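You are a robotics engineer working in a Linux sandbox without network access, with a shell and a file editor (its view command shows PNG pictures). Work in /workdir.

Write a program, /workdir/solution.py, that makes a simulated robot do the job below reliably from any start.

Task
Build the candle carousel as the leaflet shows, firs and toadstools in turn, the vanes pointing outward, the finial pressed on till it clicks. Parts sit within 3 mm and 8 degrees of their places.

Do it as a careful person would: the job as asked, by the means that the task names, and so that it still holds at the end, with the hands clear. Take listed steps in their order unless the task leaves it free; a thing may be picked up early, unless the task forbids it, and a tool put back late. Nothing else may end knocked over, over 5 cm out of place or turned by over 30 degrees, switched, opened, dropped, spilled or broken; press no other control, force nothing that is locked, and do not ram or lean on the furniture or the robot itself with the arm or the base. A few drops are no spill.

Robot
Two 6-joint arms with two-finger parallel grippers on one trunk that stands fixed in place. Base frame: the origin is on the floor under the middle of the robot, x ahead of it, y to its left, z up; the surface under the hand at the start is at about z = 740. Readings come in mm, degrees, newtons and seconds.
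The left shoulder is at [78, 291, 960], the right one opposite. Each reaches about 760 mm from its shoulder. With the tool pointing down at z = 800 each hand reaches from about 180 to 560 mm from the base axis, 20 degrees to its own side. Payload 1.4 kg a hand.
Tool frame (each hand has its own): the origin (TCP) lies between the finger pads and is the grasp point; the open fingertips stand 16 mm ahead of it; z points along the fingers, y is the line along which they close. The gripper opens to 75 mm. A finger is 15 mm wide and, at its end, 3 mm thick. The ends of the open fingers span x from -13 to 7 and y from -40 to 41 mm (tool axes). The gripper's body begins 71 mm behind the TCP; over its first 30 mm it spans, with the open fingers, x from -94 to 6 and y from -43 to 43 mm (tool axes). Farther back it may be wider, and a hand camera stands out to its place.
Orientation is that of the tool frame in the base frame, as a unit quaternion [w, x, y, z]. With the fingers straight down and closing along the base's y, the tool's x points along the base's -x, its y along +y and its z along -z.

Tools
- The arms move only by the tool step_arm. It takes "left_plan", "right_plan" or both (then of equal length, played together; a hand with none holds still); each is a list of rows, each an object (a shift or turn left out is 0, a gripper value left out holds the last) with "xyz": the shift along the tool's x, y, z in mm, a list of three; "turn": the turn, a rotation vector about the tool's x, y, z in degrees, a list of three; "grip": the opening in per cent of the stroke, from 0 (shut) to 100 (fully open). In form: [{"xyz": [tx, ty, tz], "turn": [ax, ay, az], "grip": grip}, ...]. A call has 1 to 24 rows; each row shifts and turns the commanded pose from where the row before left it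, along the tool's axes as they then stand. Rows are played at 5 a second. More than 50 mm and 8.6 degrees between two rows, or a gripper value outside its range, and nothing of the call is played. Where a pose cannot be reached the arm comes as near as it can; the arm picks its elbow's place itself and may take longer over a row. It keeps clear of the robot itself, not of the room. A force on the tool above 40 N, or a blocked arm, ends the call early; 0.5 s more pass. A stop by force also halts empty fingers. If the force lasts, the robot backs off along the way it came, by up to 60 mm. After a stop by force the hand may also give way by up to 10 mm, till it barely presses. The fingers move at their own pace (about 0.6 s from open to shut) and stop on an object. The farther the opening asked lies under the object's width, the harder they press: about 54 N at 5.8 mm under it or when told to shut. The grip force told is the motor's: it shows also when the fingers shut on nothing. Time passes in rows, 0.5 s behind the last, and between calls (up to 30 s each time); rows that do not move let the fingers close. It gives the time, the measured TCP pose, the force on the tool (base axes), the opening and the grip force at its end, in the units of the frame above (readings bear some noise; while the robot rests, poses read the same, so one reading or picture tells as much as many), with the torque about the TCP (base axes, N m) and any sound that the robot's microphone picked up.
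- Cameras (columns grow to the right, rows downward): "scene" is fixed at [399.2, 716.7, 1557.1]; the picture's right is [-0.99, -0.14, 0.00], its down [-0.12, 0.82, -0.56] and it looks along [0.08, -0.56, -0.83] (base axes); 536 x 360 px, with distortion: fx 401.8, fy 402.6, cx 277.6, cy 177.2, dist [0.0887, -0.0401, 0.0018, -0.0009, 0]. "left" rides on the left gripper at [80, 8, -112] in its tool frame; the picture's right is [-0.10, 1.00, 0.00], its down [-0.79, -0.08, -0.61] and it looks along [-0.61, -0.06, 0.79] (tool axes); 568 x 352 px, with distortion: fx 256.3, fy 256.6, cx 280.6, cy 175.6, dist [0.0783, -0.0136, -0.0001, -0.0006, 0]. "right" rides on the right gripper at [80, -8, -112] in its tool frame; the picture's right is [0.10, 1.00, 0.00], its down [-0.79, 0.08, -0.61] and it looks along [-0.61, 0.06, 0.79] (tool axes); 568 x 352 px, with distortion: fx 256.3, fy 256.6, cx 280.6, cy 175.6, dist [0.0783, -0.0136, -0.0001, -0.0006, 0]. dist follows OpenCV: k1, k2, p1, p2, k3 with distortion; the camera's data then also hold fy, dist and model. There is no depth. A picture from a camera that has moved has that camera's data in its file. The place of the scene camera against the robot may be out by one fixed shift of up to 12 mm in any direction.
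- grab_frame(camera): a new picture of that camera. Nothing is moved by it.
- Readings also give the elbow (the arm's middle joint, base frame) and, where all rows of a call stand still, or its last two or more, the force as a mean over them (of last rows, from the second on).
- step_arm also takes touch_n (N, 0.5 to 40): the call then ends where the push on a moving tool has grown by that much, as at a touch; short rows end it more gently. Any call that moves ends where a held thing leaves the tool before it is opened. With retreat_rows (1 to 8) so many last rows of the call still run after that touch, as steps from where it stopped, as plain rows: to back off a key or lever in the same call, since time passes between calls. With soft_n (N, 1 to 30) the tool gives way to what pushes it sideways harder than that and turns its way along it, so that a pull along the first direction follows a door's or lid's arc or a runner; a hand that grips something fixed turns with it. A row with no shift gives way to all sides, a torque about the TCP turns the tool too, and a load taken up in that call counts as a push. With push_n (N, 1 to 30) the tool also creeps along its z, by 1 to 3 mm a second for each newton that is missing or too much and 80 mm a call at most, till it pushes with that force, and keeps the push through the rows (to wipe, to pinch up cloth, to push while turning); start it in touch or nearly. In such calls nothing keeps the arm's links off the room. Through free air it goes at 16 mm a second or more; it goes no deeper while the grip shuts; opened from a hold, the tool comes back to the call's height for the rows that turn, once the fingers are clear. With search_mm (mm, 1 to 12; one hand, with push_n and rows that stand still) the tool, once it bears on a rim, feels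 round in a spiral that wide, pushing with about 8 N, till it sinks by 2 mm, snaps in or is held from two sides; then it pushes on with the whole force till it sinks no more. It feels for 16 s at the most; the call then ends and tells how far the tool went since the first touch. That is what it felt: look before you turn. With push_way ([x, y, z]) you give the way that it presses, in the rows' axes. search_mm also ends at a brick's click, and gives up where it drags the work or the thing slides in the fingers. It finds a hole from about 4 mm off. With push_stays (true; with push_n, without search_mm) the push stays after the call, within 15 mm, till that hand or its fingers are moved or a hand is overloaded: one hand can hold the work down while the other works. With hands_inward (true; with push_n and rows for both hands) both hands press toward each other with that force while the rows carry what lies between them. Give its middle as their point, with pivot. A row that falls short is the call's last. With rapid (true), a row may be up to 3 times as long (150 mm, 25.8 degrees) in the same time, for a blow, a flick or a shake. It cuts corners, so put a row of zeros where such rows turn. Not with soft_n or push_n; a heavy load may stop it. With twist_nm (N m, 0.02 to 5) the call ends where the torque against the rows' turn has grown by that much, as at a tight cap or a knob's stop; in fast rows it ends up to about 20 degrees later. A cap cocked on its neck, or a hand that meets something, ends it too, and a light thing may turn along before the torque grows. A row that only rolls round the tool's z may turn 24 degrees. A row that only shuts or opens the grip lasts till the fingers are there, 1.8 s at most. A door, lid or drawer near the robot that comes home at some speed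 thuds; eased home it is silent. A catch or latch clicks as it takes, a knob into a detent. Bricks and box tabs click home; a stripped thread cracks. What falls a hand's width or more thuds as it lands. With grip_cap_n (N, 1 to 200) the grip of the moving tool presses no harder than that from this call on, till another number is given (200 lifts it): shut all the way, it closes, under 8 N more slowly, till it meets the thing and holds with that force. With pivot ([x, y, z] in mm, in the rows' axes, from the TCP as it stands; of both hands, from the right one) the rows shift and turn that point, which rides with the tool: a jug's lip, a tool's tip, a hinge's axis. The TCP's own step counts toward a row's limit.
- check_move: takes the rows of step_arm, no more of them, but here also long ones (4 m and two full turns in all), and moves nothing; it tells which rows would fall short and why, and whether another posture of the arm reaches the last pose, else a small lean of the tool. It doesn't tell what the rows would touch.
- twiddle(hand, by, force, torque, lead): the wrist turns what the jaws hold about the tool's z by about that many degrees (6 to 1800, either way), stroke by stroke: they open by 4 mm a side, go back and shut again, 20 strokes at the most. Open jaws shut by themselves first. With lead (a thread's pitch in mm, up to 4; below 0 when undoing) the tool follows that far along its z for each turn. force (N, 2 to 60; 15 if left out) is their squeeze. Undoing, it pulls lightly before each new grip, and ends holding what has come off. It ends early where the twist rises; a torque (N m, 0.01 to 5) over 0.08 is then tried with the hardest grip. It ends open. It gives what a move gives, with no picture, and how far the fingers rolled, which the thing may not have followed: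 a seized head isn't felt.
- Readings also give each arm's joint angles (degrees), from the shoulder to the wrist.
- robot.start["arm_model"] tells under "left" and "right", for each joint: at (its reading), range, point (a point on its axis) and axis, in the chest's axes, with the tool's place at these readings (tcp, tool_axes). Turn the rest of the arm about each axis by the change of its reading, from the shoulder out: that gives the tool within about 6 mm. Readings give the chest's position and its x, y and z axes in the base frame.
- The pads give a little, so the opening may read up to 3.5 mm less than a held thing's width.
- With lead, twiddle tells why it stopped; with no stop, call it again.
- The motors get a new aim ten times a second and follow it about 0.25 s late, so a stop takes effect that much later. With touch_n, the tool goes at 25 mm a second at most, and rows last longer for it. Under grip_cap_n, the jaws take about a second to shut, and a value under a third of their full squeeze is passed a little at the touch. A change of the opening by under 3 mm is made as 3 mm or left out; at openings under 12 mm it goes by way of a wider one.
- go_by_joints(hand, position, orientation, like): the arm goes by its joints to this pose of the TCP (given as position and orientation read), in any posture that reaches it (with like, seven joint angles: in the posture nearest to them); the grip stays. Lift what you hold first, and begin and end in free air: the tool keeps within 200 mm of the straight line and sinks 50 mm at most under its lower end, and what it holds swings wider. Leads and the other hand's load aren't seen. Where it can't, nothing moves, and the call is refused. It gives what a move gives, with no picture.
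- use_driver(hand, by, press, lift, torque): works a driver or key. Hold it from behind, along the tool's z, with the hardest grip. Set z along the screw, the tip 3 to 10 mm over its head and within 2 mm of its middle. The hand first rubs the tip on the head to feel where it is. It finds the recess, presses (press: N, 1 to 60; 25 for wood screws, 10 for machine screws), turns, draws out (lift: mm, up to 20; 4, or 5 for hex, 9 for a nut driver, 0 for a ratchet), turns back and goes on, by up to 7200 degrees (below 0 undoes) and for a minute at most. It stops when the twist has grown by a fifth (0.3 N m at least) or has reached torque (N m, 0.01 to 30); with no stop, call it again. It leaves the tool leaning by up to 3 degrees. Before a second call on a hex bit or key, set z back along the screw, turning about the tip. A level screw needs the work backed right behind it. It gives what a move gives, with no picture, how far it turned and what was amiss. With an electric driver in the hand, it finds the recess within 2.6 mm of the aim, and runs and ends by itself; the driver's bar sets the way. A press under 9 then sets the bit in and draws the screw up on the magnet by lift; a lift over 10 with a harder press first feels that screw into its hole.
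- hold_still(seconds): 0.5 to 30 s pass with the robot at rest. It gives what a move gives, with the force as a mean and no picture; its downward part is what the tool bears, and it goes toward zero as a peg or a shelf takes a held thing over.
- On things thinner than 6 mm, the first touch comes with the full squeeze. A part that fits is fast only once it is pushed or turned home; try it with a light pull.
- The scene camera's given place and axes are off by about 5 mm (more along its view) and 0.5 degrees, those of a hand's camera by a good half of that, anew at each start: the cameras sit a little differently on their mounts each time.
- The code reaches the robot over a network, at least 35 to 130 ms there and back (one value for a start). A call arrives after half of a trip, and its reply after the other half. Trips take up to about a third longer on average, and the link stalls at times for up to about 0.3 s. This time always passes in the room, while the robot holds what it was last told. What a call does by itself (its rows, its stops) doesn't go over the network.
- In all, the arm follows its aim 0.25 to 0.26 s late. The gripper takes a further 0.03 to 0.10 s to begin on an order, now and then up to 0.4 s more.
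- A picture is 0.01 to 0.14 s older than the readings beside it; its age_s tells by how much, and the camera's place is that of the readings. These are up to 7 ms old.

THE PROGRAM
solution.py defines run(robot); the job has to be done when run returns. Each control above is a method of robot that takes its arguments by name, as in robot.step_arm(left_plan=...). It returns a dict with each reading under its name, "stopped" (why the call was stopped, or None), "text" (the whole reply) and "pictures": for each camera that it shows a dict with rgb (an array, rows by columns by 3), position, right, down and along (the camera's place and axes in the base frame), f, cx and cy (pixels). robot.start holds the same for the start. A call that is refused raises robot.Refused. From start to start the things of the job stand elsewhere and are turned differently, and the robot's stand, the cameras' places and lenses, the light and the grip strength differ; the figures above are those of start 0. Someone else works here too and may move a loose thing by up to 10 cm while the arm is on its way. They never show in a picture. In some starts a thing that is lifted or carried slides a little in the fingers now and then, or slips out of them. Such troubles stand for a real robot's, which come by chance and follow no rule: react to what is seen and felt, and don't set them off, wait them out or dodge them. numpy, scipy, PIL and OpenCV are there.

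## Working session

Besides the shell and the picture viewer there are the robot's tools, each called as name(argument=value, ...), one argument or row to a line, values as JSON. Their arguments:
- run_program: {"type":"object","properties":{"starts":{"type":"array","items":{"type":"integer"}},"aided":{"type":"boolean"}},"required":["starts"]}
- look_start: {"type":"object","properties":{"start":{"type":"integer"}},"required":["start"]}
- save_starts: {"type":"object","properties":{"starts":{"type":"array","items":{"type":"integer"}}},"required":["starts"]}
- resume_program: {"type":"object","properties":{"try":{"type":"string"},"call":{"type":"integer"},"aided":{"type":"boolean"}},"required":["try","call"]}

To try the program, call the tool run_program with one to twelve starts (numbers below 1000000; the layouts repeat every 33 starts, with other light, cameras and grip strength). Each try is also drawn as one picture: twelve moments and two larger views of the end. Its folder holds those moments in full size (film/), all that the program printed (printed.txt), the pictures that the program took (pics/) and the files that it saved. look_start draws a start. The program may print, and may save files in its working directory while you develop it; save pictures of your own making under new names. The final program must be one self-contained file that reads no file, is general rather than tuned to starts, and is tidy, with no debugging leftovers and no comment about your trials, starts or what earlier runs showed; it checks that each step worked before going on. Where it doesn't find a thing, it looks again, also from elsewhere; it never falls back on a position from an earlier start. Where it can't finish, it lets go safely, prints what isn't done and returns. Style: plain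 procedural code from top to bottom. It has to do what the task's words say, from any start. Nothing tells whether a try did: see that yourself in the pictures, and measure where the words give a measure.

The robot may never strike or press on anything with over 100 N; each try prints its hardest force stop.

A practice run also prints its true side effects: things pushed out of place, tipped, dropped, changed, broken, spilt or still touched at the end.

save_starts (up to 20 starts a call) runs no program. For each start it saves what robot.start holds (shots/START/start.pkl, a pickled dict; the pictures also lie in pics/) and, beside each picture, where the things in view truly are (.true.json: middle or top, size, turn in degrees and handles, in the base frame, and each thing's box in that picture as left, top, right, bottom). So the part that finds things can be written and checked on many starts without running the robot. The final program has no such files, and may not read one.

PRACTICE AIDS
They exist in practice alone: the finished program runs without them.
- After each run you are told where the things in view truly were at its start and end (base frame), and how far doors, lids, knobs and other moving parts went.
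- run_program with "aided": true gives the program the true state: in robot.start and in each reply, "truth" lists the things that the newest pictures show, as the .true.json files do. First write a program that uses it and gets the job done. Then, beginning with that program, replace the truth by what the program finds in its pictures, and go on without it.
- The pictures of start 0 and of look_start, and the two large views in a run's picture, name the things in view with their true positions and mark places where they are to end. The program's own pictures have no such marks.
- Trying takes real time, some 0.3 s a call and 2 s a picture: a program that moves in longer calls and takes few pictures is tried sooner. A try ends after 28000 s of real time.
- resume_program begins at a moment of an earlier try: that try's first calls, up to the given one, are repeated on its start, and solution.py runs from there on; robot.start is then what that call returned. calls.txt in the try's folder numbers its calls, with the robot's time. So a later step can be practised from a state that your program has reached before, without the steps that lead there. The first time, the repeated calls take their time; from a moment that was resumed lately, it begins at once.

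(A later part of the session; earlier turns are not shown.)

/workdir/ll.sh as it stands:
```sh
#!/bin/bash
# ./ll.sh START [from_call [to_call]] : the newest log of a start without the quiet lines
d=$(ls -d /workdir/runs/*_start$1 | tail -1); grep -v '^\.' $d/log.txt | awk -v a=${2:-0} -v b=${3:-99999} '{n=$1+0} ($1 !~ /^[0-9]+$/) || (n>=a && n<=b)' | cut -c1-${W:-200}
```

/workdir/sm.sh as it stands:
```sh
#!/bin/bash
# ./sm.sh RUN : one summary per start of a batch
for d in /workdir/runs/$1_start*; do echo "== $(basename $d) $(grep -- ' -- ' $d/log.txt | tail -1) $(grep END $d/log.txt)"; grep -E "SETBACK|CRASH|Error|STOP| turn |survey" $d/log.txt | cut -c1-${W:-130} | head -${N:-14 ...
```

```bash
cd /workdir && cat src/g_find.py; cat harness.py
```

```text
# ---------------------------------------------------------------- finding the parts
# Each kind has a mark: a patch of colour with its area in mm2, the point on the part that it stands for, and how far
# that point may be from the patch's middle. The rests are the part's own directions that are up as it stands or lies.

def mark(material, areas, point, slack, *rests):
    return Bag(material=material, areas=areas, point=np.array(point, float), slack=slack, rests=unit([UP, *rests]))


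MARKS = dict(turntable=mark(BRIGHT, (1200, 8500), (0, 0, 33.8), 14, UP, (5, 0, 9), (5, 0, 9), (9, 0, -4)),
             beam=mark(RED, (500, 5000), (0, 0, 4.5), 24, UP, UP, (0, 5, 8), Y),
             hub=mark(RED, (150, 1500), (0, 0, 18), 22, UP, (5, 0, 9), (5, 0, 9), (6, 0, -8)),
             candle=mark(RED, (100, 1200), (0, 0, 32), 5, X),
             toadstool=mark(RED, (100, 750), (0, 0, 32.5), 3, (4, 0, 1), (1, 0, -1)),
             fir=mark(GREEN, (100, 1000), (0, 0, 31), 3, (5, 0, -1), (3, 0, 1)),
             finial=mark(GOLD, (120, 600), (0, 0, BALL), 3),
             vane=mark(RED, (8, 190), apply(BLADE, (56, 0, 0)), 2, (8, -95, 31), (8, -95, 31), (15, -99, 0),
                       (-7, -45, 89), (-25, -60, 76), (-10, 41, -91), (8, 94, -33), (15, 99, 0)),
             pillar=mark(WOOD, (300, 2600), (0, 0, 60), 12, X))
HOMES = dict(candle=CANDLE_RACK, pillar=PILLAR_RACK)
SURE, LIKELY = 0.58, 0.44
FLIPPED_VANE, FLIPPED_BEAM = BLADE @ spin(180, X) @ inv(BLADE), at(0, 0, 9) @ spin(180, X)


def on_table(points):
    """Whether points are where a part may be."""
    return ((points > (-290, -560, TABLE_Z - 6)) & (points < (220, 560, 130))).all(-1)


def blobs(job, view, key):
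    """The rays to the patches in a view that may be a mark, and the patches' solid angles."""
    mask = (view.likeness[key.material] > 110) & ~mask_of(view, view.blockers[:3] + job.parts, 5)
    count, labels, stats, middles = cv2.connectedComponentsWithStats(np.uint8(mask))
    vivid = np.bincount(labels[view.likeness[key.material] > 200], minlength=count) > 1
    ways = rays(view, np.nan_to_num(middles))
    sizes = stats[:, 4] * (ways @ world(view.camera)[:3, 2]) ** 3 / view.focal.prod()
    reach = (eye(view)[2] - 25) / np.maximum(-ways[:, 2], 0.01)
    keep = (on_table(eye(view) + reach[:, None] * ways) & vivid & (reach < 700)
            & (sizes * reach ** 2 > 0.7 * key.areas[0]) & (sizes * reach ** 2 < 2 * key.areas[1]))
    return ways[keep], sizes[keep]


def anchors(job, views, key):
    """Places where rays to a mark's colour meet, those that the most views agree on first."""
    found = [blobs(job, view, key) for view in views]
    ways, sizes = (np.concatenate(column) for column in zip(*found))
    owner = np.repeat(np.arange(len(views)), [len(size) for _, size in found])
    eyes = np.array([eye(view) for view in views])[owner]
    i, j = np.nonzero((owner[:, None] < owner) & (ways @ ways.T < np.cos(np.radians(7))))
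    across = np.cross(ways[i], ways[j])
    reach = (np.cross(eyes[j] - eyes[i], ways[j]) * across).sum(1) / (across ** 2).sum(1)
    points = eyes[i] + reach[:, None] * ways[i]
    points = points[on_table(points) & (abs(((eyes[j] - eyes[i]) * unit(across)).sum(1)) < 1.5 * key.slack + 1)]
    reach = points @ ways.T - (eyes * ways).sum(1)
    misses = norm(points[:, None] - eyes - reach[..., None] * ways)
    fitting = (reach > 30) & (sizes * reach ** 2 > key.areas[0]) & (sizes * reach ** 2 < key.areas[1])
    votes = fitting * np.maximum(0, 1 - (misses / (2 * key.slack + 1.5)) ** 2)
    places = []
    while len(points) and len(places) < 40 and votes.sum(1).max() > 1.2:
        best = votes.sum(1).argmax()
        flats = votes[best, :, None, None] * (np.eye(3) - ways[:, :, None] * ways[:, None])
        place = np.linalg.solve(flats.sum(0), np.einsum('nij,nj->i', flats, eyes))
        witnesses = len(views_of(job, views, place, len(views)))
        if witnesses > 1 and on_table(place) and job.leaflet.query(place)[0] > 12:
            places.append((votes[best].sum() / (witnesses + 3), place))
        votes *= np.where(votes[best] > 0, 0.6, 1) * (norm(points - points[best]) > 1.2 * key.slack + 8)[:, None]
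    return [place for _, place in sorted(places, key=lambda entry: -entry[0])]


def ridge_maps(view):
    """For eight directions, how near each pixel is to a picture edge that faces that way, from 0 to 255."""
    if view.ridges is None:
        grey = view.image.mean(2, keepdims=True)
        mixed = np.concatenate([grey, np.sqrt(3) * (view.image - grey)], 2) / np.float32(1)
        dx, dy = (cv2.Sobel(mixed.astype(np.float32), -1, k, 1 - k, scale=1 / 8) for k in (1, 0))
        xx, xy, yy = (dx * dx).sum(2), (dx * dy).sum(2), (dy * dy).sum(2)
        contrast = (xx + yy) / (0.06 * grey[..., 0] + 3) ** 2
        facing = np.arctan2(2 * xy, xx - yy)
        maps = [contrast / (1 + contrast) * ramp(np.cos(facing - k * np.pi / 4), 0.3, 0.85) for k in range(8)]
        view.ridges = np.array([cv2.GaussianBlur(cv2.dilate(np.uint8(255 * m), None), (0, 0), 1) for m in maps])
    return view.ridges


def explained(job, view):
    """The pixels of a view that show a gripper or an edge of a known thing."""
    mask = np.zeros(view.rgb.shape[:2], np.uint8)
    for body in scene(job):
        u, v = contour(view, body, [body], 1).uv.round().astype(int).T
        mask[v, u] = 1
    return (cv2.dilate(mask, np.ones((5, 5), np.uint8)) > 0) | mask_of(view, view.blockers)


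def rate(views, body, poses, count):
    """A quick score for many poses of a shape, from about so many of its edge samples in each view."""
    total, weight = np.zeros(len(poses)), np.full(len(poses), 1e-6)
    for view in views:
        ridges, to_camera = ridge_maps(view), inv(world(view.camera)) @ poses
        edges = body.edges[RANDOM.permutation(len(body.edges))]
        eyes = inv(to_camera)[:, :3, 3]

        def showing(rows, origins):
            left, right = (origins @ n.T > (n * rows[:, :3]).sum(1) for n in (rows[:, 6:9], rows[:, 9:12]))
            return left, right, (left != right) | (left & (rows[:, 14] > 0))

        edges = edges[:int(count / showing(edges, eyes[:8])[2].mean())]
        left, right, shows = showing(edges, eyes)
        pose, row = np.nonzero(shows)
        R = to_camera[pose, :3, :3]
        points = np.einsum('nij,nj->ni', R, edges[row, :3]) + to_camera[pose, :3, 3]
        uv = project(view, points)
        tangent = np.einsum('nij,nj->ni', R, edges[row, 3:6])
        tangent = tangent[:, :2] - tangent[:, 2:] * points[:, :2] / points[:, 2:]
        normal = unit(tangent)[:, ::-1] * (-1, 1)
        (u, v), (ul, vl), (ur, vr) = (np.clip(uv + k * normal + 0.5, 0, view.size - 1).astype(int).T for k in (0, -2, 2))
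        colour = np.minimum(view.likeness[np.where(left[pose, row], edges[row, 12], ANY).astype(int), vl, ul],
                            view.likeness[np.where(right[pose, row], edges[row, 13], ANY).astype(int), vr, ur]) / 255
        ridge = ridges[np.round(np.arctan2(normal[:, 1], normal[:, 0]) * 8 / np.pi).astype(int) % 8, v, u] / 255
        length, seen = norm(tangent) * edges[row, 15], in_picture(view, uv) & ~view.covered[v, u]
        total += np.bincount(pose, length * np.where(seen, (0.2 + 0.8 * colour) * (0.3 + 0.7 * ridge), 0.3), len(poses))
        weight += np.bincount(pose, length, len(poses))
    return total / weight


def ground_gap(body, poses):
    """How high above the mat or the table a shape's lowest point is."""
    points = apply(poses, body.corners[::1 + len(body.corners) // 60])
    return (points[..., 2] - floor_height(points)).min(-1)


def likely_poses(views, kind, place, slack):
    """The best few poses of a kind with its mark near a place or, with more slack than the mark's, its middle."""
    key, body = MARKS[kind], SHAPES[kind]
    count = 20000 if slack > key.slack and kind == 'vane' else 6000 if kind == 'vane' or slack > 10 else 1200
    ups = key.rests[RANDOM.integers(len(key.rests), size=count)]
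    wobble = RANDOM.normal(size=(count, 3)) * RANDOM.choice([1, 1, 8, 8, 25], (count, 1)) * (kind != 'finial')
    poses = (frame(place + RANDOM.normal(size=(count, 3)) * slack * (0.6 if slack > 10 else 0.4))
             @ spin(RANDOM.uniform(0, 360, count)) @ turn(wobble) @ tilt(ups, UP)
             @ frame(-(body.middle if slack > key.slack else key.point)))
    if slack > 10:
        poses[:, 2, 3] -= ground_gap(body, poses)
    return narrowed(views, kind, poses, slack, grounded=True)


def narrowed(views, kind, poses, slack, grounded):
    """The best few distinct ones of many poses of a kind, by a search that narrows round by round."""
    key, body = MARKS[kind], SHAPES[kind]
    for keep, samples, size in ((150, 20, 1), (60, 40, 0.6), (30, 70, 0.35), (30, 120, 0)):
        gaps = ground_gap(body, poses)
        poses, gaps = poses[gaps > -6], gaps[gaps > -6]
        if not len(poses):
            return []
        scores = rate(views, body, poses, samples) - 0.04 * grounded * ramp(abs(gaps), 2, 8)
        poses = poses[np.argsort(-scores)[:keep]]
        if size:
            steps = RANDOM.normal(size=(9, len(poses), 6)) * size * np.repeat([1 + slack / 8, 6 * (kind != 'finial')], 3)
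            poses = np.r_[poses, nudged(poses, steps, key.point).reshape(-1, 4, 4)]
    distinct = []
    for pose in poses:
        if all(difference(kind, pose, known) > 7 for known in distinct):
            distinct.append(pose)
    return distinct[:3]


def difference(kind, a, b):
    """How far apart two poses of a part are, in mm, leaving out turns that don't change its form."""
    points = dict(vane=[(0, 0, 0), (70, 0, 20)], beam=[(-80, 0, 4.5), (80, 0, 4.5)], finial=[(0, 0, BALL)])
    points = np.array(points.get(kind, [(0, 0, 0), 2 * SHAPES[kind].middle * UP]), float)
    return min(norm(apply(a, points) - apply(b, points[::way])).max() for way in ((1, -1) if kind == 'beam' else (1,)))


def views_of(job, views, place, most, own=None):
    """The nearest views that have a place in sight."""
    def sees(view):
        seen = apply(inv(world(view.camera)), place + ring(10, 4, 6))
        bodies = [*view.blockers, *[body for body in scene(job) if body is not own]]
        return (seen[:, 2].min() > 30 and in_picture(view, project(view, seen)).all()
                and in_sight(eye(view), place + ring(10, 4, 6), bodies).sum() > 1)

    return sorted(filter(sees, views), key=lambda view: norm(eye(view) - place))[:most]


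def new_part(kind, T):
    return node(T, shape=SHAPES[kind], kind=kind, steady=False, seat=None, hole_seen=False)


def refine(job, part, views, doubt, widths):
    """Fits a part to views. Returns how well it matches them, leaving out the worst view of every three."""
    bodies = [body for body in scene(job) if body is not part] + [part]
    lines = fit([(view, part) for view in views], [loose(part, doubt, MARKS[part.kind].point)], bodies, widths)[0]
    return agreement(sorted(lines, key=lambda line: line.match.mean())[len(lines) // 3:])[0]


def levelled(kind, pose):
    """The nearest upright pose of a part, with its mark in the same place."""
    way = unit(np.cross(pose[:3, 2], UP))
    return nudged(pose, np.r_[0, 0, 0, way * angle(pose[:3, 2], UP)], MARKS[kind].point)


def is_possible(job, part):
    """Whether a part is on the table, and inside other things by no more than its peg."""
    points = apply(part.T, part.shape.skin[::1 + len(part.shape.skin) // 200])
    inside = (points[:, 2] < floor_height(points) - 2) | (job.leaflet.query(points)[0] < 12)
    for body in scene(job):
        local, planes = apply(inv(world(body)), points), body.shape.planes
        inside |= (planes[..., :3] @ local.T + planes[..., 3:]).max(1).min(0) < 0.5
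    return inside.mean() < (0.3 if part.kind in HOMES else 0.15) and on_table(apply(part.T, part.shape.middle))


def best_at(job, views, kind, place, slack):
    """The part of a kind that best explains the views of a place, or None."""
    views, best = views_of(job, views, place, 6), None
    poses = likely_poses(views[:5], kind, place, slack) if len(views) > 1 else []
    for pose in poses + [pose @ FLIPPED_VANE for pose in poses[:2] if kind == 'vane']:
        part = new_part(kind, pose)
        part.match = refine(job, part, views, spread(4, 0.01 if kind == 'finial' else 8), (4, 2.5, 1.5))
        if (best is None or part.match > best.match) and is_possible(job, part):
            best = part
    if best is None:
        return None
    if kind == 'beam' and best.T[2, 2] < 0:
        best.T = best.T @ FLIPPED_BEAM
    if angle(best.T[:3, 2], UP) < 22:
        upright = new_part(kind, levelled(kind, best.T))
        upright.match = refine(job, upright, views, spread(3, (0.1, 0.1, 3)), (2.5, 1.5))
        lies_flat = kind == 'beam' and upright.match > SURE and abs(ground_gap(upright.shape, upright.T)) < 1.5
        best = upright if lies_flat or upright.match > best.match - 0.025 else best
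    return best


def ground_map(job, views, points, value):
    """The mean of a value that the views' pixels have at points, where no known thing is in the way."""
    total, weight = np.zeros(points.shape[:2]), np.full(points.shape[:2], 0.5)
    for view in views:
        seen = apply(inv(world(view.camera)), points)
        uv = project(view, seen)
        free = np.float32(~mask_of(view, view.blockers + scene(job), 5) & ~view.covered)
        trust = sample(free, uv) * in_picture(view, uv) * (seen[..., 2] > 30) / (1 + (norm(seen) / 500) ** 8)
        total, weight = total + trust * sample(np.float32(value(view)), uv), weight + trust
    return total / weight


def ground_points(xs, ys, height):
    points = np.dstack([*np.meshgrid(xs, ys), np.zeros((len(ys), len(xs)))])
    return points + (floor_height(points) + height)[..., None] * UP


def leftovers(job, views):
    """The places where the views show edges that no known thing explains, the plainest first."""
    points = ground_points(np.arange(-260, 220, 4), np.arange(-520, 521, 4), 8)
    score = ground_map(job, views, points, lambda view: ramp(1.0 * ridge_maps(view).max(0), 50, 150))
    clear = job.leaflet.query(points)[0] > 20
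    score, places = cv2.GaussianBlur(score * clear * on_table(points), (0, 0), 2.5), []
    while len(places) < 16 and score.max() > 0.1:
        places.append(points.reshape(-1, 3)[score.argmax()])
        score[norm(points - places[-1]) < 45] = 0
    return places


def find_leaflet(job, views):
    """Finds the foot of the leaflet, where the bare table ends, and puts its leaning face on that."""
    points = ground_points(np.arange(135, 360, 3), np.arange(-390, 391, 10), 0)
    pale = ground_map(job, views, points, lambda view: view.likeness[PALE] / 255) > 0.4
    feet = points[np.arange(len(points)), pale.argmax(1)][pale.any(1)]
    if len(feet) > 10:
        pairs = feet[RANDOM.integers(len(feet), size=(200, 2))]
        ways = unit(pairs[:, 1] - pairs[:, 0] + 1e-3 * Y)
        on_line = norm(np.cross(feet - pairs[:, :1], ways[:, None])) < 5
        feet, back = feet[on_line[on_line.sum(1).argmax()]], np.cross(ways[on_line.sum(1).argmax()], UP)
        ends = feet.mean(0) + np.outer((-1, 1), unit(feet[-1] - feet[0])) * max(210, 420 - norm(feet[-1] - feet[0]) / 2)
        job.leaflet = leaflet_on(ends, back * np.sign(back[0]))
        job.feet = feet  #DEV


def is_taken(job, place):
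    return any(gap_to(body.shape, apply(inv(world(body)), place[None])) < 1 for body in scene(job))


def missing(job, kind):
    return COUNTS[kind] - sum(part.kind == kind for part in job.parts)


def accept(job, part):
    """Adds a part that was found, unless all of its kind are known or its place is taken."""
    taken = [p for p in job.parts if p.kind == part.kind and difference(p.kind, world(p), part.T) < 16]
    if missing(job, part.kind) and not taken and is_possible(job, part):
        job.parts.append(part)


def search_places(job, views, kind, places, slack):
    """Adds the parts of a kind that the views plainly show near the places. Returns those that they may show."""
    doubtful = []
    for place in places:
        if missing(job, kind) and (slack > 10 or not is_taken(job, place)):
            part = best_at(job, views, kind, place, slack)
            FOUND(kind, place, part)  #DEV
            if part is not None and part.match > SURE:
                accept(job, part)
            elif part is not None and part.match > LIKELY:
                doubtful.append(part)
    return doubtful


def find_parts(job, views):
    """Finds the parts that aren't known yet: on seats, in racks, by their marks, and last by any edges left over.

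    Returns the finds that it is less sure of, the best first.
    """
    find_seated(job, views)
    for kind, homes in HOMES.items():
        for home in homes[:len(homes) * bool(missing(job, kind))]:
            part = new_part(kind, home)
            near = views_of(job, views, apply(home, MARKS[kind].point), 6)
            part.match = refine(job, part, near, spread(1.5, 1), (3, 1.5))
            if part.match > LIKELY and not is_taken(job, apply(part.T, MARKS[kind].point)):
                job.parts.append(part)
    doubtful = []
    for by_mark in (True, False):
        for kind in ('candle', 'toadstool', 'fir', 'finial', 'vane', 'turntable', 'hub', 'beam', 'pillar'):
            if missing(job, kind):
                for view in views:
                    view.covered = explained(job, view)
                places = anchors(job, views, MARKS[kind])[:14] if by_mark else leftovers(job, views)
                doubtful += search_places(job, views, kind, places, MARKS[kind].slack if by_mark else 30)
    return sorted(doubtful, key=lambda part: -part.match)


def search(job):
    """Looks for the parts that aren't known: round the place where one was lost, or else all over the table."""
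    if job.last_seen is not None:
        place, job.last_seen = job.last_seen, None
        views = look_round(job, place)
        if len(views) > 1:
            find_parts(job, views)
        return
    views = []
    for hand in job.hands:
        if other(job, hand).sightings:
            rest(job, other(job, hand))
        views += [] if hand.sightings else find_kit(job, hand)
        views += survey(job, hand, 25 * bool(job.surveys))
    for view in views:
        view.covered = explained(job, view)
    if not job.surveys:
        find_leaflet(job, views)
    job.surveys += 1
    for part in find_parts(job, views):
        accept(job, part)
    DEBUG('survey', len(views), [k for k in COUNTS if missing(job, k)], [(p.kind, round(p.match, 2)) for p in job.parts if p.match < .58])  #DEV
"""Development harness: logs, debug pictures and checkpoints round lib.run."""
import sys,os,time,pickle,collections,traceback,re,resource,glob
os.environ['OMP_NUM_THREADS']=os.environ['OPENBLAS_NUM_THREADS']='1'
from dev import *
cv2.setNumThreads(1)
S=Bag(n=0,pic=0,t0=time.time(),views=collections.deque(maxlen=4),log=None,job=None,stop=None,texts=None)
def odd(r): return [l for l in r['text'].split('\n') if l.strip() and not l.startswith(('time_s','left_','right_','chest','left joints','right joints'))]
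class Count:
    def __init__(s,robot): s.robot=robot; s.start=robot.start; s.Refused=robot.Refused
    def __getattr__(s,name):
        def call(**kw):
            S.n+=1; r=getattr(s.robot,name)(**kw)
            if name!='grab_frame':
                print(S.n,name,*[(k,len(v)) for k,v in kw.items() if 'plan' in k],r['time_s'],r['left_finger_gap'],r['right_finger_gap'],r['left_force'],r['right_force'],odd(r),file=S.texts,flush=True)
                if not r['stopped'] and odd(r): debug('text',odd(r))
            return r
        return call
def fmt(a):
    s=np.array2string(a,precision=1,suppress_small=True,separator=' ',max_line_width=300) if isinstance(a,np.ndarray) else str(a)
    return re.sub(r'\[ ','[',re.sub(r' +',' ',re.sub(r'np\.(float|int)\d+|array|np\.','',s)))
def debug(*a,quiet=False):
    print('.' if quiet else '',S.n,*map(fmt,a),file=S.log,flush=True)
    if a[0]=='SETBACK': dump(f'sb{S.n:04d}.pkl',views=[Bag(**{**vars(v),'image':None,'likeness':None,'ridges':None}) for v in S.views])
FIXED=dict(SHAPES,kit=KIT,stand=STAND,body=BODY,palm=PALM,f1=FINGERS[1],f2=FINGERS[-1]); IDS={id(v):k for k,v in FIXED.items()}
class Pick(pickle.Pickler):
    def persistent_id(s,o): return IDS.get(id(o))
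class Unpick(pickle.Unpickler):
    def persistent_load(s,k): return FIXED[k]
def dump(f,**more):
    job=S.job; r=job.robot; job.robot=None; Pick(open(f,'wb')).dump((job,S.n,more)); job.robot=r
def picture(tag,views,target,bodies,r=50):
    ims=[crop(v,target,r,300,[S.job.kit,*bodies],scene(S.job)) for v in views]+[crop(v,target,r,300) for v in views]
    show(ims,len(ims),1,f'dbg{S.n:04d}_{tag}.png')
class Done(BaseException): pass
def checkpoint(job):
    S.job=job; dump(f'ck{S.n:04d}.pkl')
    debug('--',f'{time.time()-S.t0:.0f}s cpu{time.process_time():.0f} {resource.getrusage(0).ru_maxrss>>10}MB',sum(p.seat is not None for p in job.parts),'seated')
    if S.stop and S.stop(job): raise Done
def restore(f):
    job,n,more=Unpick(open(f,'rb')).load(); job.kit.shape=KIT
    for p in job.parts: p.shape=SHAPES[p.kind]
    for v in more.get('views',[]): v.image=cv2.GaussianBlur(v.rgb.astype(np.float32),(0,0),0.6); v.likeness=colour_maps(v)
    return job,n,more
def hooks(log):
    S.log=log; lib.DEBUG,lib.PICTURE,lib.CHECKPOINT,lib.odd,lib.describe=debug,picture,checkpoint,odd,describe
def main(robot,stop=None,resume=None,before=None):
    hooks(open('log.txt','w')); S.texts=open('texts.txt','w'); S.stop=stop; R=Count(robot); old=lib.look
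    def look_(job,hand):
        v=old(job,hand); S.views.append(v); return v
    lib.look=look_
    try:
        if robot.start['time_s']>0:
            job,S.n,_=restore(resume); job.robot=R; S.job=job; record(job,robot.start) if 'left_position' in robot.start else None
            if before: before(job)
            lib.build(job); lib.finish(job)
        elif before:
            job=S.job=new_job(R); before(job); lib.build(job); lib.finish(job)
        else: lib.run(R)
    except Done: debug('stopped early')
    except Exception: debug('CRASH',traceback.format_exc()); dump('crash.pkl',views=[Bag(**{**vars(v),'image':None,'likeness':None,'ridges':None}) for v in S.views])
    debug('END',f'{time.time()-S.t0:.0f}s')
def pic_of(d,n):
    G=[int(l.split()[0]) for l in open(d+'/calls.txt') if 'grab_frame' in l]
    F=sorted([f for f in glob.glob(d+'/pics/*.json') if not os.path.basename(f).startswith('000') and 'true' not in f],key=lambda f:int(os.path.basename(f).split('_')[0]))
    f=[F[G.index(n)-len(G)]]
    p=json.load(open(f[0])); p['rgb']=cv2.imread(f[0][:-4]+'png')[...,::-1].copy(); return f[0].split('_')[-1][:-5],p
def views_at(run,calls,ck=None):
    """The job of the last checkpoint before the calls, with the hands where the pictures of these calls were taken."""
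    d=rundir(run); cks=sorted(glob.glob(d+'/ck*.pkl')); f=f'{d}/{ck}' if ck else [c for c in cks if int(c[-8:-4])<=calls[0]][-1]
    job,_,_=restore(f); S.job=job; gaps={}
    for l in open(d+'/texts.txt'):
        if int(l.split()[0])<calls[0]: gaps=re.findall(r'([\d.]+) ([\d.]+) \[',l)[0]
    pics=[pic_of(d,n) for n in calls]
    for name,p in pics:
        h=job.hands[name=='right']
        cam=frame(p['position'],Rotation.from_matrix(np.transpose([p['right'],p['down'],p['along']])).as_matrix())
        st=pickle.load(open('/workdir/shots/0/start.pkl','rb')); m=new_hand(st,name,h.side).mount
        h.q=h.aim=solve_joints(inv(h.foot)@cam@inv(m))
    for h,g in zip(job.hands,gaps):
        h.gap=float(g); h.tool=node(tool_pose(h))
        if h.held: h.held.parent=h.tool
    V=[]
    for name,p in pics:
        job.robot=Bag(grab_frame=lambda camera:dict(pictures={camera:p})); V.append(look(job,job.hands[name=='right']))
    return job,V
```

```bash
cd /workdir && W=160 N=40 ./sm.sh 026
```

```text
== 026_start100  1423 -- 1907s cpu296 361MB 19 seated  1461 END 1964s
 58 survey 26 [] [('fir', (0.56)), ('fir', (0.55))]
 303 turn turntable 60.0 left 4 [-0. -1.5 69.3] 50.0
 799 SETBACK the hub does not go home
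 962 SETBACK something is in the way of the vane
 968 SETBACK the vane has slid, or its seat has turned away
 969 turn hub -30 left 2 [-7.7 4.4 36.6] 80.00000000000001
 1421 STOP right stopped in row 14 (right hand): the arm was blocked (hand on something outside); the commanded pose is now the measured one ['stops so far: 1',
 1423 SETBACK the right hand cannot push any harder
== 026_start107  1248 -- 1693s cpu295 465MB 17 seated  1283 END 1748s
 56 survey 26 [] []
 361 SETBACK the left hand cannot reach its goal
 362 turn turntable 60 right 8 [0.6 -1.6 126. ] 60.00000000000001
 694 SETBACK the beam has slid, or its seat has turned away
 897 SETBACK the vane does not go home
 945 SETBACK the left hand does not get round the vane
 997 SETBACK the vane has slid, or its seat has turned away
 1196 SETBACK the vane has slid, or its seat has turned away
 1283 CRASH Traceback (most recent call last):
ValueError: max() iterable argument is empty
== 026_start110  1140 -- 1478s cpu224 362MB 14 seated  1173 END 1514s
 56 survey 26 [] []
 245 SETBACK the fir has slid, or its seat has turned away
 246 turn turntable 30 left 4 [-0.5 1.4 69.3] 50.00000000000001
 615 SETBACK the beam has slid, or its seat has turned away
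 617 SETBACK the left hand did not get to its goal
 833 SETBACK the vane does not go home
 840 SETBACK it is not to be seen how the vane sits in the hand
 902 SETBACK the vane does not go home
 925 SETBACK the vane does not go home
 973 SETBACK the vane does not go home
 1038 SETBACK the vane does not go home
 1078 SETBACK the vane does not go home
 1106 SETBACK the vane does not go home
 1140 SETBACK the vane does not go home
 1165 SETBACK the vane does not go home
== 026_start117  1442 -- 1981s cpu336 487MB 19 seated  1497 END 2060s
 56 survey 26 [] []
 310 turn turntable 30 right 5 [-1.5 -0.3 69.3] 50.00000000000001
 1270 turn hub -60.0 left 4 [-3.9 -2.2 42.8] 29.999999999999993
 1293 turn hub -60.0 left 4 [-0. -4.5 42.8] 29.999999999999993
 1330 SETBACK the right hand does not get round the vane
 1371 SETBACK the left hand does not get round the vane
== 026_start124  1083 -- 1632s cpu338 487MB 14 seated  1118 END 1683s
 56 survey 26 [] [('fir', (0.58)), ('vane', (0.53))]
 436 SETBACK the candle does not go home
 758 STOP right stopped in row 17 (right hand): the held thing left the tool; the commanded pose is now the measured one ['heard: thud, thud, thud, thud', 'stop
 759 SETBACK the right hand did not get to its goal
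 760 SETBACK the vane is not in the right hand
 774 SETBACK the vane is not where it was
 787 SETBACK the vane is not where it was
 886 SETBACK the vane does not go home
 941 SETBACK the vane does not go home
 959 SETBACK the vane has slid, or its seat has turned away
 960 turn hub -30 right 4 [-0. -8.5 38.1] 70.00000000000001
 1028 SETBACK the vane does not go home
 1039 turn hub -30 right 3 [7.8 -0. 39.5] 60.00000000000001
 1083 SETBACK the right hand does not get round the vane
 1109 SETBACK the right hand does not get round the vane
== 026_start130  1848 -- 2677s cpu546 354MB 19 seated  1856 END 2685s
 57 survey 26 [] [('fir', (0.55)), ('fir', (0.51))]
 489 SETBACK the left hand did not get to its goal
 490 SETBACK the left hand did not get to its goal
 491 SETBACK the left hand did not get to its goal
 492 SETBACK the left hand did not get to its goal
 493 SETBACK the left hand did not get to its goal
 494 SETBACK the left hand did not get to its goal
 767 SETBACK the candle cannot be set from this grasp
 1039 STOP right stopped in row 1 (left hand): the held thing left the tool; the commanded pose is now the measured one ['stopped in row 1 (left hand): the held
 1043 SETBACK the hub is not in the left hand
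 1102 survey 24 [] [('fir', (0.55)), ('fir', (0.51))]
 1345 SETBACK the left hand does not get round the vane
 1370 SETBACK the left hand does not get round the vane
 1442 SETBACK the vane is not in the right hand
 1473 SETBACK the left hand cannot reach its goal
 1533 turn hub -60.0 left 4 [-3.9 -2.2 42.8] 29.999999999999993
 1556 turn hub -60.0 left 4 [-0. -4.5 42.8] 29.999999999999993
 1611 SETBACK the left hand does not get round the vane
 1731 STOP right stopped in row 14 (right hand): the arm was blocked; the commanded pose is now the measured one ['stops so far: 1', 'stopped in row 14 (right h
 1733 SETBACK the right hand cannot push any harder
 1740 SETBACK the right hand cannot reach its goal
 1747 SETBACK the right hand cannot reach its goal
 1753 SETBACK the finial has slid, or its seat has turned away
 1788 SETBACK the finial is not in the left hand
 1842 SETBACK the right hand did not get to its goal
 1844 SETBACK the right hand did not get to its goal
 1846 SETBACK the right hand did not get to its goal
 1848 SETBACK the right hand did not get to its goal
 1850 SETBACK the right hand did not get to its goal
== 026_start99  1013 -- 1439s cpu260 465MB 19 seated  1068 END 1522s
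 57 survey 26 [] []
```

```bash
cd /workdir && W=220 ./ll.sh 107 1196 1300; tail -30 runs/026_start107/log.txt | cut -c1-200 | grep -v '^\.' | tail -22
```

```text
 1196 look left [((0.27), 1111), ((0.22), 2213)] [0. 0. 0. 0. 0. 0.]
 1196 hold vane [(0.67), (0.71)] 135 1.1 [-0. 0.7 -0.2 -0.2 0.8 -1.2]
 1196 spin hub 6.0 [0.37 0.4 0.4 0.5 ] 0.4
 1196 hold vane [(0.65), (0.72)] 137 1.1 [0.7 -0. 0.3 0.1 -0.7 -0. ]
 1196 SETBACK the vane has slid, or its seat has turned away
 1196 -- 1635s cpu285 465MB 17 seated
 1197 look left [((0.24), 1207), ((0.27), 2178)] [0. 0. 0. 0. 0. 0.]
 1197 hold vane [(0.54)] 43 1.1 [-0.3 -0.2 0. 0.2 -1.3 0.2]
 1197 deliver vane left inf inf (66, 'at[-9.4 0. 19.08] w11.6 tilt110')
 1202 look left [((0.0), 0), ((0.0), 0)] [0. 0. 0. 0. 0. 0.]
 1203 look right [((0.43), 439), ((0.37), 985)] [0. 0. 0. 0. 0. 0.]
 1203 hold vane [(0.65), (0.69)] 207 1.1 [-0.6 0.2 -0.2 -0.6 0.6 0.9]
 1206 look left [((0.0), 0), ((0.0), 0)] [0. 0. 0. 0. 0. 0.]
 1207 look right [((0.44), 550), ((0.37), 1240)] [0. 0. 0. 0. 0. 0.]
 1207 hold vane [(0.65), (0.7)] 238 1.1 [-0.2 -0.1 0.1 -0.9 0.4 1.5]
 1210 look left [((0.0), 0), ((0.0), 0)] [0. 0. 0. 0. 0. 0.]
 1211 look right [((0.32), 550), ((0.38), 1209)] [0. 0. 0. 0. 0. 0.]
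 1211 hold vane [(0.64), (0.7)] 249 1.1 [-0.4 -0. -0.2 -0.9 0.5 1.2]
 1214 look left [((0.0), 0), ((0.0), 0)] [0. 0. 0. 0. 0. 0.]
 1215 look right [((0.31), 531), ((0.37), 1218)] [0. 0. 0. 0. 0. 0.]
 1215 hold vane [(0.65), (0.7)] 254 1.1 [-0.7 0.1 -0.3 -0.9 0.3 1.1]
 1218 look left [((0.0), 0), ((0.0), 0)] [0. 0. 0. 0. 0. 0.]
 1219 look right [((0.3), 511), ((0.37), 1160)] [0. 0. 0. 0. 0. 0.]
 1219 hold vane [(0.69), (0.7)] 234 1.1 [-0.2 0.1 -0. -1. 0.3 1. ]
 1219 reached vane 0 [-0.5 0.3 0.1]
 1220 look left [((0.0), 0), ((0.0), 0)] [0. 0. 0. 0. 0. 0.]
 1221 look right [((0.24), 510), ((0.37), 1161)] [0. 0. 0. 0. 0. 0.]
 1226 look left [((0.0), 0), ((0.0), 0)] [0. 0. 0. 0. 0. 0.]
 1227 look right [((0.19), 546), ((0.39), 1279)] [0. 0. 0. 0. 0. 0.]
 1227 hold vane [(0.61), (0.74)] 328 10.8 [-0.2 0.2 0.7 -0.2 -0.5 -0.5]
 1229 -- 1675s cpu293 465MB 17 seated
 1230 look right [((0.38), 616), ((0.41), 1335)] [0. 0. 0. 0. 0. 0.]
 1230 hold vane [(0.74)] 218 10.8 [0.1 0. 0.1 -0.1 -0.1 -0.5]
 1230 deliver vane right inf inf (41, 'at[35.14 5.55 22.76] w2.0 tilt71')
 1235 look right [((0.0), 0), ((0.0), 0)] [0. 0. 0. 0. 0. 0.]
 1235 hold vane [(0.61), (0.74)] 373 10.8 [0.2 0.1 0.4 0.4 -0.3 0.1]
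 1239 look right [((0.0), 0), ((0.0), 0)] [0. 0. 0. 0. 0. 0.]
 1239 hold vane [(0.58), (0.68)] 329 10.8 [0.2 -0.1 0. 0.5 -0.5 1.2]
 1239 reached vane 1 [-1.2 -1.3 -1.3]
 1241 look right [((0.0), 0), ((0.0), 0)] [0. 0. 0. 0. 0. 0.]
 1247 look right [((0.0), 0), ((0.0), 0)] [0. 0. 0. 0. 0. 0.]
 1247 hold vane [(0.5), (0.58)] 312 1.1 [-0. -0.5 0.2 -0.8 0.5 0.1]
 1248 -- 1693s cpu295 465MB 17 seated
 1249 hold vane [(0.51)] 135 1.1 [-0.1 -0. -0.2 0.1 0.9 0.2]
 1249 deliver vane left 6.9 6.9 None
 1253 look left [((0.24), 678), ((0.37), 1551)] [0. 0. 0. 0. 0. 0.]
 1253 hold vane [(0.68), (0.72)] 212 1.1 [0.4 0.1 -0.3 -0.4 -0.8 -0.5]
 1253 hold vane [(0.68), (0.72)] 215 1.1 [0.1 0.1 -0.2 0.1 -0.1 -0.1]
 1256 look left [((0.22), 632), ((0.37), 1328)] [0. 0. 0. 0. 0. 0.]
 1259 look left [((0.2), 639), ((0.38), 1362)] [0. 0. 0. 0. 0. 0.]
 1260 line_up [1.8 2.6 0.8] [-0.6 0.1 0.1]
 1262 look left [((0.21), 637), ((0.37), 1363)] [0. 0. 0. 0. 0. 0.]
 1263 entry [-0.2 0.5 -4.6] [0.5 0.2 1.6]
 1266 look left [((0.21), 619), ((0.37), 1358)] [0. 0. 0. 0. 0. 0.]
 1267 hold vane [(0.65), (0.47)] 162 1.1 [0. -0. 0.3 0.4 -0. 0.1]
 1267 pushed 3 [0.3 0.3 0.2 1.9 1. -0.2] [-1. 0.2 3.4] False [-1. 20. 60. -65. -12. -109.]
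 1273 left vane 0.5 229 [-3.2 -1.7 1.4 -1.7 0.5 1.9] [([-1.03, -3.43, 141.54, -3.48, 1.93, 60.57])]
 1277 look left [((0.29), 1067), ((0.39), 1941)] [0. 0. 0. 0. 0. 0.]
 1279 look left [((0.21), 830), ((0.28), 2024)] [0. 0. 0. 0. 0. 0.]
 1281 look left [((0.13), 1141), ((0.43), 2309)] [0. 0. 0. 0. 0. 0.]
 1283 look left [((0.17), 1024), ((0.39), 2398)] [0. 0. 0. 0. 0. 0.]
 1283 spin hub 0.0 [0.3 0.3 0.3 0.3] 0.3
 1283 left vane 0.0 0 [0. -0. 0. -0. -0. 0.] [([-1.03, -3.43, 141.54, -3.48, 1.93, 60.57])]
 1283 CRASH Traceback (most recent call last):
 File "/workdir/harness.py", line 58, in main
 else: lib.run(R)
 ~~~~~~~^^^
 File "/workdir/lib.py", line 2511, in run
 build(job)
 ~~~~~^^^^^
 File "/workdir/lib.py", line 2481, in build
 advance(job, still_due(job, step))
 ~~~~~~~^^^^^^^^^^^^^^^^^^^^^^^^^^^
 File "/workdir/lib.py", line 2460, in advance
 deliver(job, holders[0])
 ~~~~~~~^^^^^^^^^^^^^^^^^
 File "/workdir/lib.py", line 2446, in deliver
 set_on(job, hand, seating)
 ~~~~~~^^^^^^^^^^^^^^^^^^^^
 File "/workdir/lib.py", line 2333, in set_on
 examine(job, part)
 ~~~~~~~^^^^^^^^^^^
 File "/workdir/lib.py", line 2297, in examine
 match = sitting_match(job, part, look_round(job, world(part)[:3, 3]))
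 File "/workdir/lib.py", line 2287, in sitting_match
 PICTURE('left', views[:2], apply(world(part), SEATS[part.kind].depth * UP), [part, *guides]) #DEV
 ~~~~~~~^^^^^^^^^^^^^^^^^^^^^^^^^^^^^^^^^^^^^^^^^^^^^^^^^^^^^^^^^^^^^^^^^^^^^^^^^^^^^^^^^^^^^
 File "/workdir/harness.py", line 33, in picture
 show(ims,len(ims),1,f'dbg{S.n:04d}_{tag}.png')
 ~~~~^^^^^^^^^^^^^^^^^^^^^^^^^^^^^^^^^^^^^^^^^^
 File "/workdir/dev.py", line 58, in show
 def show(ims,cols=3,s=1,out='/workdir/v/a.png'): mont(ims,out,cols,s)
 ~~~~^^^^^^^^^^^^^^^^
 File "/workdir/mont.py", line 5, in mont
 h=max(i.shape[0] for i in ims); w=max(i.shape[1] for i in ims)
ValueError: max() iterable argument is empty

 1283 END 1748s
 File "/workdir/lib.py", line 2446, in deliver
 set_on(job, hand, seating)
 ~~~~~~^^^^^^^^^^^^^^^^^^^^
 File "/workdir/lib.py", line 2333, in set_on
 examine(job, part)
 ~~~~~~~^^^^^^^^^^^
 File "/workdir/lib.py", line 2297, in examine
 match = sitting_match(job, part, look_round(job, world(part)[:3, 3]))
 File "/workdir/lib.py", line 2287, in sitting_match
 PICTURE('left', views[:2], apply(world(part), SEATS[part.kind].depth * UP), [part, *guides]) #DEV
 ~~~~~~~^^^^^^^^^^^^^^^^^^^^^^^^^^^^^^^^^^^^^^^^^^^^^^^^^^^^^^^^^^^^^^^^^^^^^^^^^^^^^^^^^^^^^
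 File "/workdir/harness.py", line 33, in picture
 show(ims,len(ims),1,f'dbg{S.n:04d}_{tag}.png')
 ~~~~^^^^^^^^^^^^^^^^^^^^^^^^^^^^^^^^^^^^^^^^^^
 File "/workdir/dev.py", line 58, in show
 def show(ims,cols=3,s=1,out='/workdir/v/a.png'): mont(ims,out,cols,s)
 ~~~~^^^^^^^^^^^^^^^^
 File "/workdir/mont.py", line 5, in mont
 h=max(i.shape[0] for i in ims); w=max(i.shape[1] for i in ims)
ValueError: max() iterable argument is empty

 1283 END 1748s
```

```bash
cd /workdir && W=200 ./ll.sh 107 660 1000; ls runs/026_start107/film | head -20
```

```text
 661 pushed 3 [0.8 -0.2 -0.5 0.1 0.1 0.1] [0. 0.4 6.3] False [-11. 23. 34. -9. 0. -3.]
 667 left candle 0.83 120 [0.6 0.1 -0.1 -0.1 -0. -0.1] []
 667 -- 922s cpu159 465MB 11 seated
 667 fetch beam left 10 8.0 121 at[26.82 0. 14.84] w18 tilt10 [-173. 354. 5.] 0 34
 672 before beam 0.96 150 True [0.1 -0.1 0.1 0.5 -0.2 -0.1]
 684 reached beam 0 [-0.2 0.6 -2.3]
 687 hold beam [(0.93)] 112 17.3 [0.5 -0.1 -0.5 0.2 -0.1 1.6]
 687 -- 941s cpu162 465MB 11 seated
 688 hold beam [(0.92)] 112 17.3 [0.1 0.1 -0.2 0.4 0.1 0.1]
 688 deliver beam left 5.7 5.7 None
 694 hold beam [(0.8), (0.66)] 275 16.9 [-0.1 0.5 0.1 3.9 0.1 0.3]
 694 hold beam [(0.81), (0.7)] 275 16.9 [-0. 0.2 0. 1.2 0. 0.2]
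 694 SETBACK the beam has slid, or its seat has turned away
 694 -- 951s cpu163 465MB 11 seated
 695 hold beam [(0.82)] 108 16.9 [-0.3 -0.1 0.8 -0.4 -0.6 -0.1]
 695 deliver beam left inf inf (36, 'at[-54.87 0. 8.09] w18 tilt70')
 702 hold beam [(0.87), (0.8)] 149 16.9 [-0.2 -0.1 -0.1 -1.7 0.5 -0.4]
 706 hold beam [(0.87), (0.87)] 217 16.9 [-0.2 -0. -0. -0.8 0.2 -0.2]
 710 hold beam [(0.87), (0.86)] 211 16.9 [-0.2 0. -0. -0.4 0.2 -0.1]
 710 reached beam 0.8 [0.4 -1.6 -1.2]
 718 hold beam [(0.92), (0.86)] 245 16.9 [0.1 0. -0.1 -0.1 0.1 0.4]
 719 -- 979s cpu166 465MB 11 seated
 720 hold beam [(0.87)] 90 16.9 [0.1 0. -0.1 -0. -0. 0.1]
 720 deliver beam right 4.4 4.4 None
 724 hold beam [(0.89), (0.74)] 256 16.9 [-0.5 0. 0.8 0. 0.1 -0.1]
 724 hold beam [(0.89), (0.74)] 256 16.9 [0. 0. -0.1 0. 0. -0. ]
 739 line_up [2.3 -1.2 -1.9] [-1.9 -1.2 1.1] [0.6 0.8 2.4] [-0.5 0.8 -1.2] [-0. 0.8 0.6]
 742 entry [-0. 0.8 -2.8] [-0.4 0.1 0.1]
 755 line_up [0.7 -0.5 3.8] [0.7 -0.5 -3.6] [-0.9 0.5 3.5] [-0. 0.1 -0.9]
 758 entry [0.2 0.3 -5.2] [-0.9 -0.4 0.6]
 762 pushed 3 [0.8 1.3 2.1 1.4 -0.8 0.4] [-4. -1.8 4.6] False [28. 62. -30. 6. 59. -31.]
 765 pushed 6 [0.2 0.4 1.5 1.2 -0.8 0.6] [-0.1 -0.6 5.8] False [28. 61. -30. 6. 58. -31.]
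 768 pushed 9 [0.5 0.6 1.7 1.4 -1. 0.5] [0.7 0.6 10.7] False [28. 61. -30. 5. 58. -31.]
 774 left beam 0.84 297 [0.5 0. 0.5 0.2 -0.5 0.4] []
 774 -- 1062s cpu174 465MB 12 seated
 774 fetch hub left 0 1.0 16 at[1.2 3.29 39.06] w12 tilt30 [-165. -155. 24.] 0 22
 778 before hub 0.87 350 True [-0.1 -0. -0.3 -0.2 -0.1 -0. ]
 790 reached hub 0 [0.8 0.6 -3. ]
 793 hold hub [(0.82)] 319 11.5 [-1.1 0. 1.2 0.3 -0.5 -0.8]
 793 -- 1082s cpu177 465MB 12 seated
 794 hold hub [(0.82)] 319 11.5 [-0. 0. 0.1 0. 0. -0. ]
 794 deliver hub left 0.2 0.2 None
 798 hold hub [(0.81), (0.5)] 497 11.5 [-0. 0. 0.1 0.1 0.1 -0. ]
 798 hold hub [(0.81), (0.5)] 496 11.5 [-0. 0. 0. 0. -0. -0.]
 804 line_up [-0.6 3.1 -1. ] [-0.6 0.3 -2.5]
 807 entry [0.5 0.1 -1.9] [1.1 -0.6 1. ]
 811 pushed 3 [2. -0.5 -0.4 -0. -1.2 0.3] [-0.7 -1.2 1.6] False [-15. 29. -7. 35. -3. 3.]
 817 left hub 0.76 624 [0.1 0.2 -0.1 -0.1 -0.2 0.1] []
 820 -- 1118s cpu181 465MB 13 seated
 820 fetch vane left 7 11.0 92 at[60.09 -4.61 29.95] w36.0 tilt27 [3. -201. 15.] 0 14
 823 before vane 0.81 208 True [-0.2 0.1 -0.4 1.8 0.1 1.3]
 832 reached vane 0.6 [0.3 0.2 0.8]
 835 hold vane [(0.7)] 237 34.6 [-0.1 -0.2 -0.1 -0.6 0.1 -0.2]
 835 -- 1136s cpu185 465MB 13 seated
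 836 hold vane [(0.7)] 237 34.6 [-0. -0. -0. 0. -0. 0.]
 836 deliver vane left 1.3 1.3 None
 840 hold vane [(0.7), (0.7)] 379 34.6 [0. 0.1 0.1 0. 0.2 -0. ]
 840 hold vane [(0.7), (0.71)] 380 34.6 [0. 0. -0.1 -0. 0.1 -0. ]
 849 line_up [2.1 2.2 2.6] [-0.3 0.8 3.3] [0.6 -0.4 -0.7]
 852 entry [0.1 0.1 -5.4] [1. -1.3 0.4]
 856 pushed 3 [-0.1 0.1 -0.2 0.3 0.4 -0.2] [-0.6 0.2 2.6] False [-31. 35. -15. 40. 3. 60.]
 862 left vane 0.74 395 [0.3 -0.2 0.2 -0. -2.9 0.1] [([0.44, -0.92, 137.8 , 2.14, -1.88, 89.36])]
 862 -- 1170s cpu188 465MB 14 seated
 862 fetch vane left 10 10.0 96 at[56.5 -4.06 28.77] w36.0 tilt38 [-63. -200. 15.] 2 14
 866 before vane 0.74 236 True [-0.2 -0.3 -0.5 0. 0.3 0.1]
 872 reached vane 0.8 [-0.3 0.4 -1.5]
 875 hold vane [(0.66)] 249 34.6 [0.1 -0.4 -0.1 -0.2 0.3 -0.3]
 875 -- 1194s cpu199 465MB 14 seated
 876 hold vane [(0.65)] 249 34.6 [0. 0. -0.1 0. 0. -0. ]
 876 deliver vane left 1.4 1.4 None
 880 hold vane [(0.62), (0.65)] 373 34.6 [0.1 0.1 -0.2 0.1 0.1 -0.2]
 880 hold vane [(0.62), (0.65)] 373 34.6 [0. 0. -0.1 -0. 0. -0. ]
 888 line_up [1.4 2.6 -1.9] [0.1 -0.6 1.6]
 891 entry [-0. -0.6 -7.1] [3.6 -1.7 0.5]
 894 look left [((0.3), 186), ((0.21), 547)] [0. 0. 0. 0. 0. 0.]
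 895 hold vane [(0.67), (0.38)] 297 34.6 [-0.1 -0. 0.1 -0.1 -0. 0.1]
 895 find_held [(0.57), (0.57), (0.57)] [-0.2 -0.1 0.3 -0.2 -0.1 0.2]
 895 pushed 3 [-4.6 1.4 -2.1 0. 3.1 0.2] [-1.2 0.1 0.1] False [-26. 52. -42. 46. 20. 16.]
 897 SETBACK the vane does not go home
 897 -- 1227s cpu203 465MB 14 seated
 898 hold vane [(0.62)] 250 34.6 [0.1 0. -0.1 0.1 0. -0.1]
 898 deliver vane left 7.8 7.8 None
 904 hold vane [(0.62), (0.73)] 394 34.6 [-0. -0.1 0.1 0.1 0. 0. ]
 904 hold vane [(0.63), (0.73)] 394 34.6 [0.1 0. -0.2 -0. 0.1 -0. ]
 914 line_up [0.5 1.7 -1.7] [-0.6 -0.6 -0.9] [0.8 -0. 1.1]
 916 look left [((0.54), 141), ((0.44), 528)] [0. 0. 0. 0. 0. 0.]
 917 entry [-0. -0.2 -4.7] [4. -1.4 0.8]
 920 look left [((0.31), 192), ((0.4), 553)] [0. 0. 0. 0. 0. 0.]
 921 hold vane [(0.65), (0.42)] 302 34.6 [-0.2 0. 0.2 0. 0.3 -0. ]
 921 find_held [(0.58), (0.58), (0.58)] [-0.3 0. 0.3 0. 0.3 -0. ]
 921 pushed 3 [-2.4 -0.3 -1.7 -0.5 1.6 -1.2] [1. -0.1 1.9] False [-26. 50. -38. 42. 20. 17.]
 927 left vane 0.72 390 [-0.2 0.3 0.3 2.7 -1.4 -0.7] [([1.07, -1.01, 137.85, 3.13, -0.86, 87.85])]
 927 -- 1264s cpu207 465MB 15 seated
 927 fetch vane left 50 37.0 None at[-5.17 -7.95 8.7 ] w15.808095870366202 tilt74 [108. -143. 2.] 46 18
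 933 before vane 0.72 250 True [-0.5 -0.1 -0.6 0.7 -1.3 -0.4]
 945 reached vane 0 [-1.5 -6.8 -7.9]
 945 SETBACK the left hand does not get round the vane
 945 -- 1303s cpu219 465MB 15 seated
 945 fetch vane right 7 34.0 295 at[59.39 -7.13 16.8 ] w2.0 tilt115 [90. -298. 11.] 74 14
 947 text ['heard: thud']
 951 before vane 0.8 114 True [-0.6 0.5 -0.8 1.5 -2. 0.1]
 963 reached vane 0 [1.3 2.3 -0.3]
 966 hold vane [(0.69)] 159 1.1 [-0.4 0.2 -0.9 1. -1. -0.8]
 966 -- 1348s cpu230 465MB 15 seated
 967 hold vane [(0.67)] 159 1.1 [0.1 0. -0.4 0.1 -0.1 -0. ]
 967 deliver vane right inf inf (34, 'at[3.42 -0. 31.9 ] w11.6 tilt20')
 973 look right [((0.0), 0), ((0.0), 0)] [0. 0. 0. 0. 0. 0.]
 973 hold vane [(0.47), (0.74)] 339 1.1 [0.1 1. -0.3 0.5 0.5 -0.8]
 977 look right [((0.0), 0), ((0.0), 0)] [0. 0. 0. 0. 0. 0.]
 977 hold vane [(0.46), (0.63)] 361 1.1 [0.2 1.1 -0.4 1.1 -0.3 -0.6]
 981 look right [((0.0), 0), ((0.0), 0)] [0. 0. 0. 0. 0. 0.]
 981 hold vane [(0.51), (0.65)] 326 1.1 [0.3 0.8 -1.2 0.9 0.3 -0.6]
 981 reached vane 0.8 [-0.1 0.9 0.4]
 983 look right [((0.0), 0), ((0.0), 0)] [0. 0. 0. 0. 0. 0.]
 989 look right [((0.0), 0), ((0.0), 0)] [0. 0. 0. 0. 0. 0.]
 989 hold vane [(0.78), (0.63)] 328 11.2 [0.1 -0.3 0.4 -1.3 0.7 0.4]
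 991 -- 1378s cpu236 465MB 15 seated
 992 hold vane [(0.77)] 166 11.2 [-0.1 -0.1 0.2 -0.4 -0.1 0.3]
 992 deliver vane left 4.0 4.0 None
 997 look left [((0.36), 855), ((0.29), 1490)] [0. 0. 0. 0. 0. 0.]
 997 hold vane [(0.75), (0.71)] 270 11.2 [0. 0.1 0.1 0.1 0.1 0. ]
 997 spin hub -30.0 [0.26 0.37 0.39 0.49] 0.2
 997 hold vane [(0.75), (0.67)] 270 11.2 [-0. 0.2 -0.1 0.4 -0.1 -0.2]
 997 SETBACK the vane has slid, or its seat has turned away
 997 -- 1386s cpu238 465MB 15 seated
 998 look left [((0.37), 806), ((0.36), 1396)] [0. 0. 0. 0. 0. 0.]
 998 hold vane [(0.75)] 166 11.2 [0. -0.1 0.1 -0.1 0.2 0.2]
 998 deliver vane left 4.2 4.2 None
 File "/workdir/harness.py", line 58, in main
 else: lib.run(R)
 ~~~~~~~^^^
 File "/workdir/lib.py", line 2511, in run
 build(job)
 ~~~~~^^^^^
 File "/workdir/lib.py", line 2481, in build
 advance(job, still_due(job, step))
 ~~~~~~~^^^^^^^^^^^^^^^^^^^^^^^^^^^
 File "/workdir/lib.py", line 2460, in advance
 deliver(job, holders[0])
 ~~~~~~~^^^^^^^^^^^^^^^^^
 File "/workdir/lib.py", line 2446, in deliver
 set_on(job, hand, seating)
 ~~~~~~^^^^^^^^^^^^^^^^^^^^
 File "/workdir/lib.py", line 2333, in set_on
 examine(job, part)
 ~~~~~~~^^^^^^^^^^^
 File "/workdir/lib.py", line 2297, in examine
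 match = sitting_match(job, part, look_round(job, world(part)[:3, 3]))
 File "/workdir/lib.py", line 2287, in sitting_match
 PICTURE('left', views[:2], apply(world(part), SEATS[part.kind].depth * UP), [part, *guides]) #DEV
 ~~~~~~~^^^^^^^^^^^^^^^^^^^^^^^^^^^^^^^^^^^^^^^^^^^^^^^^^^^^^^^^^^^^^^^^^^^^^^^^^^^^^^^^^^^^^
 File "/workdir/harness.py", line 33, in picture
 show(ims,len(ims),1,f'dbg{S.n:04d}_{tag}.png')
 ~~~~^^^^^^^^^^^^^^^^^^^^^^^^^^^^^^^^^^^^^^^^^^
 File "/workdir/dev.py", line 58, in show
 def show(ims,cols=3,s=1,out='/workdir/v/a.png'): mont(ims,out,cols,s)
 ~~~~^^^^^^^^^^^^^^^^
 File "/workdir/mont.py", line 5, in mont
 h=max(i.shape[0] for i in ims); w=max(i.shape[1] for i in ims)
ValueError: max() iterable argument is empty

00_0s.png
01_54s.png
02_133s.png
03_233s.png
04_374s.png
05_595s.png
06_830s.png
07_1104s.png
08_1363s.png
09_1682s.png
10_2075s.png
11_2505s.png
```

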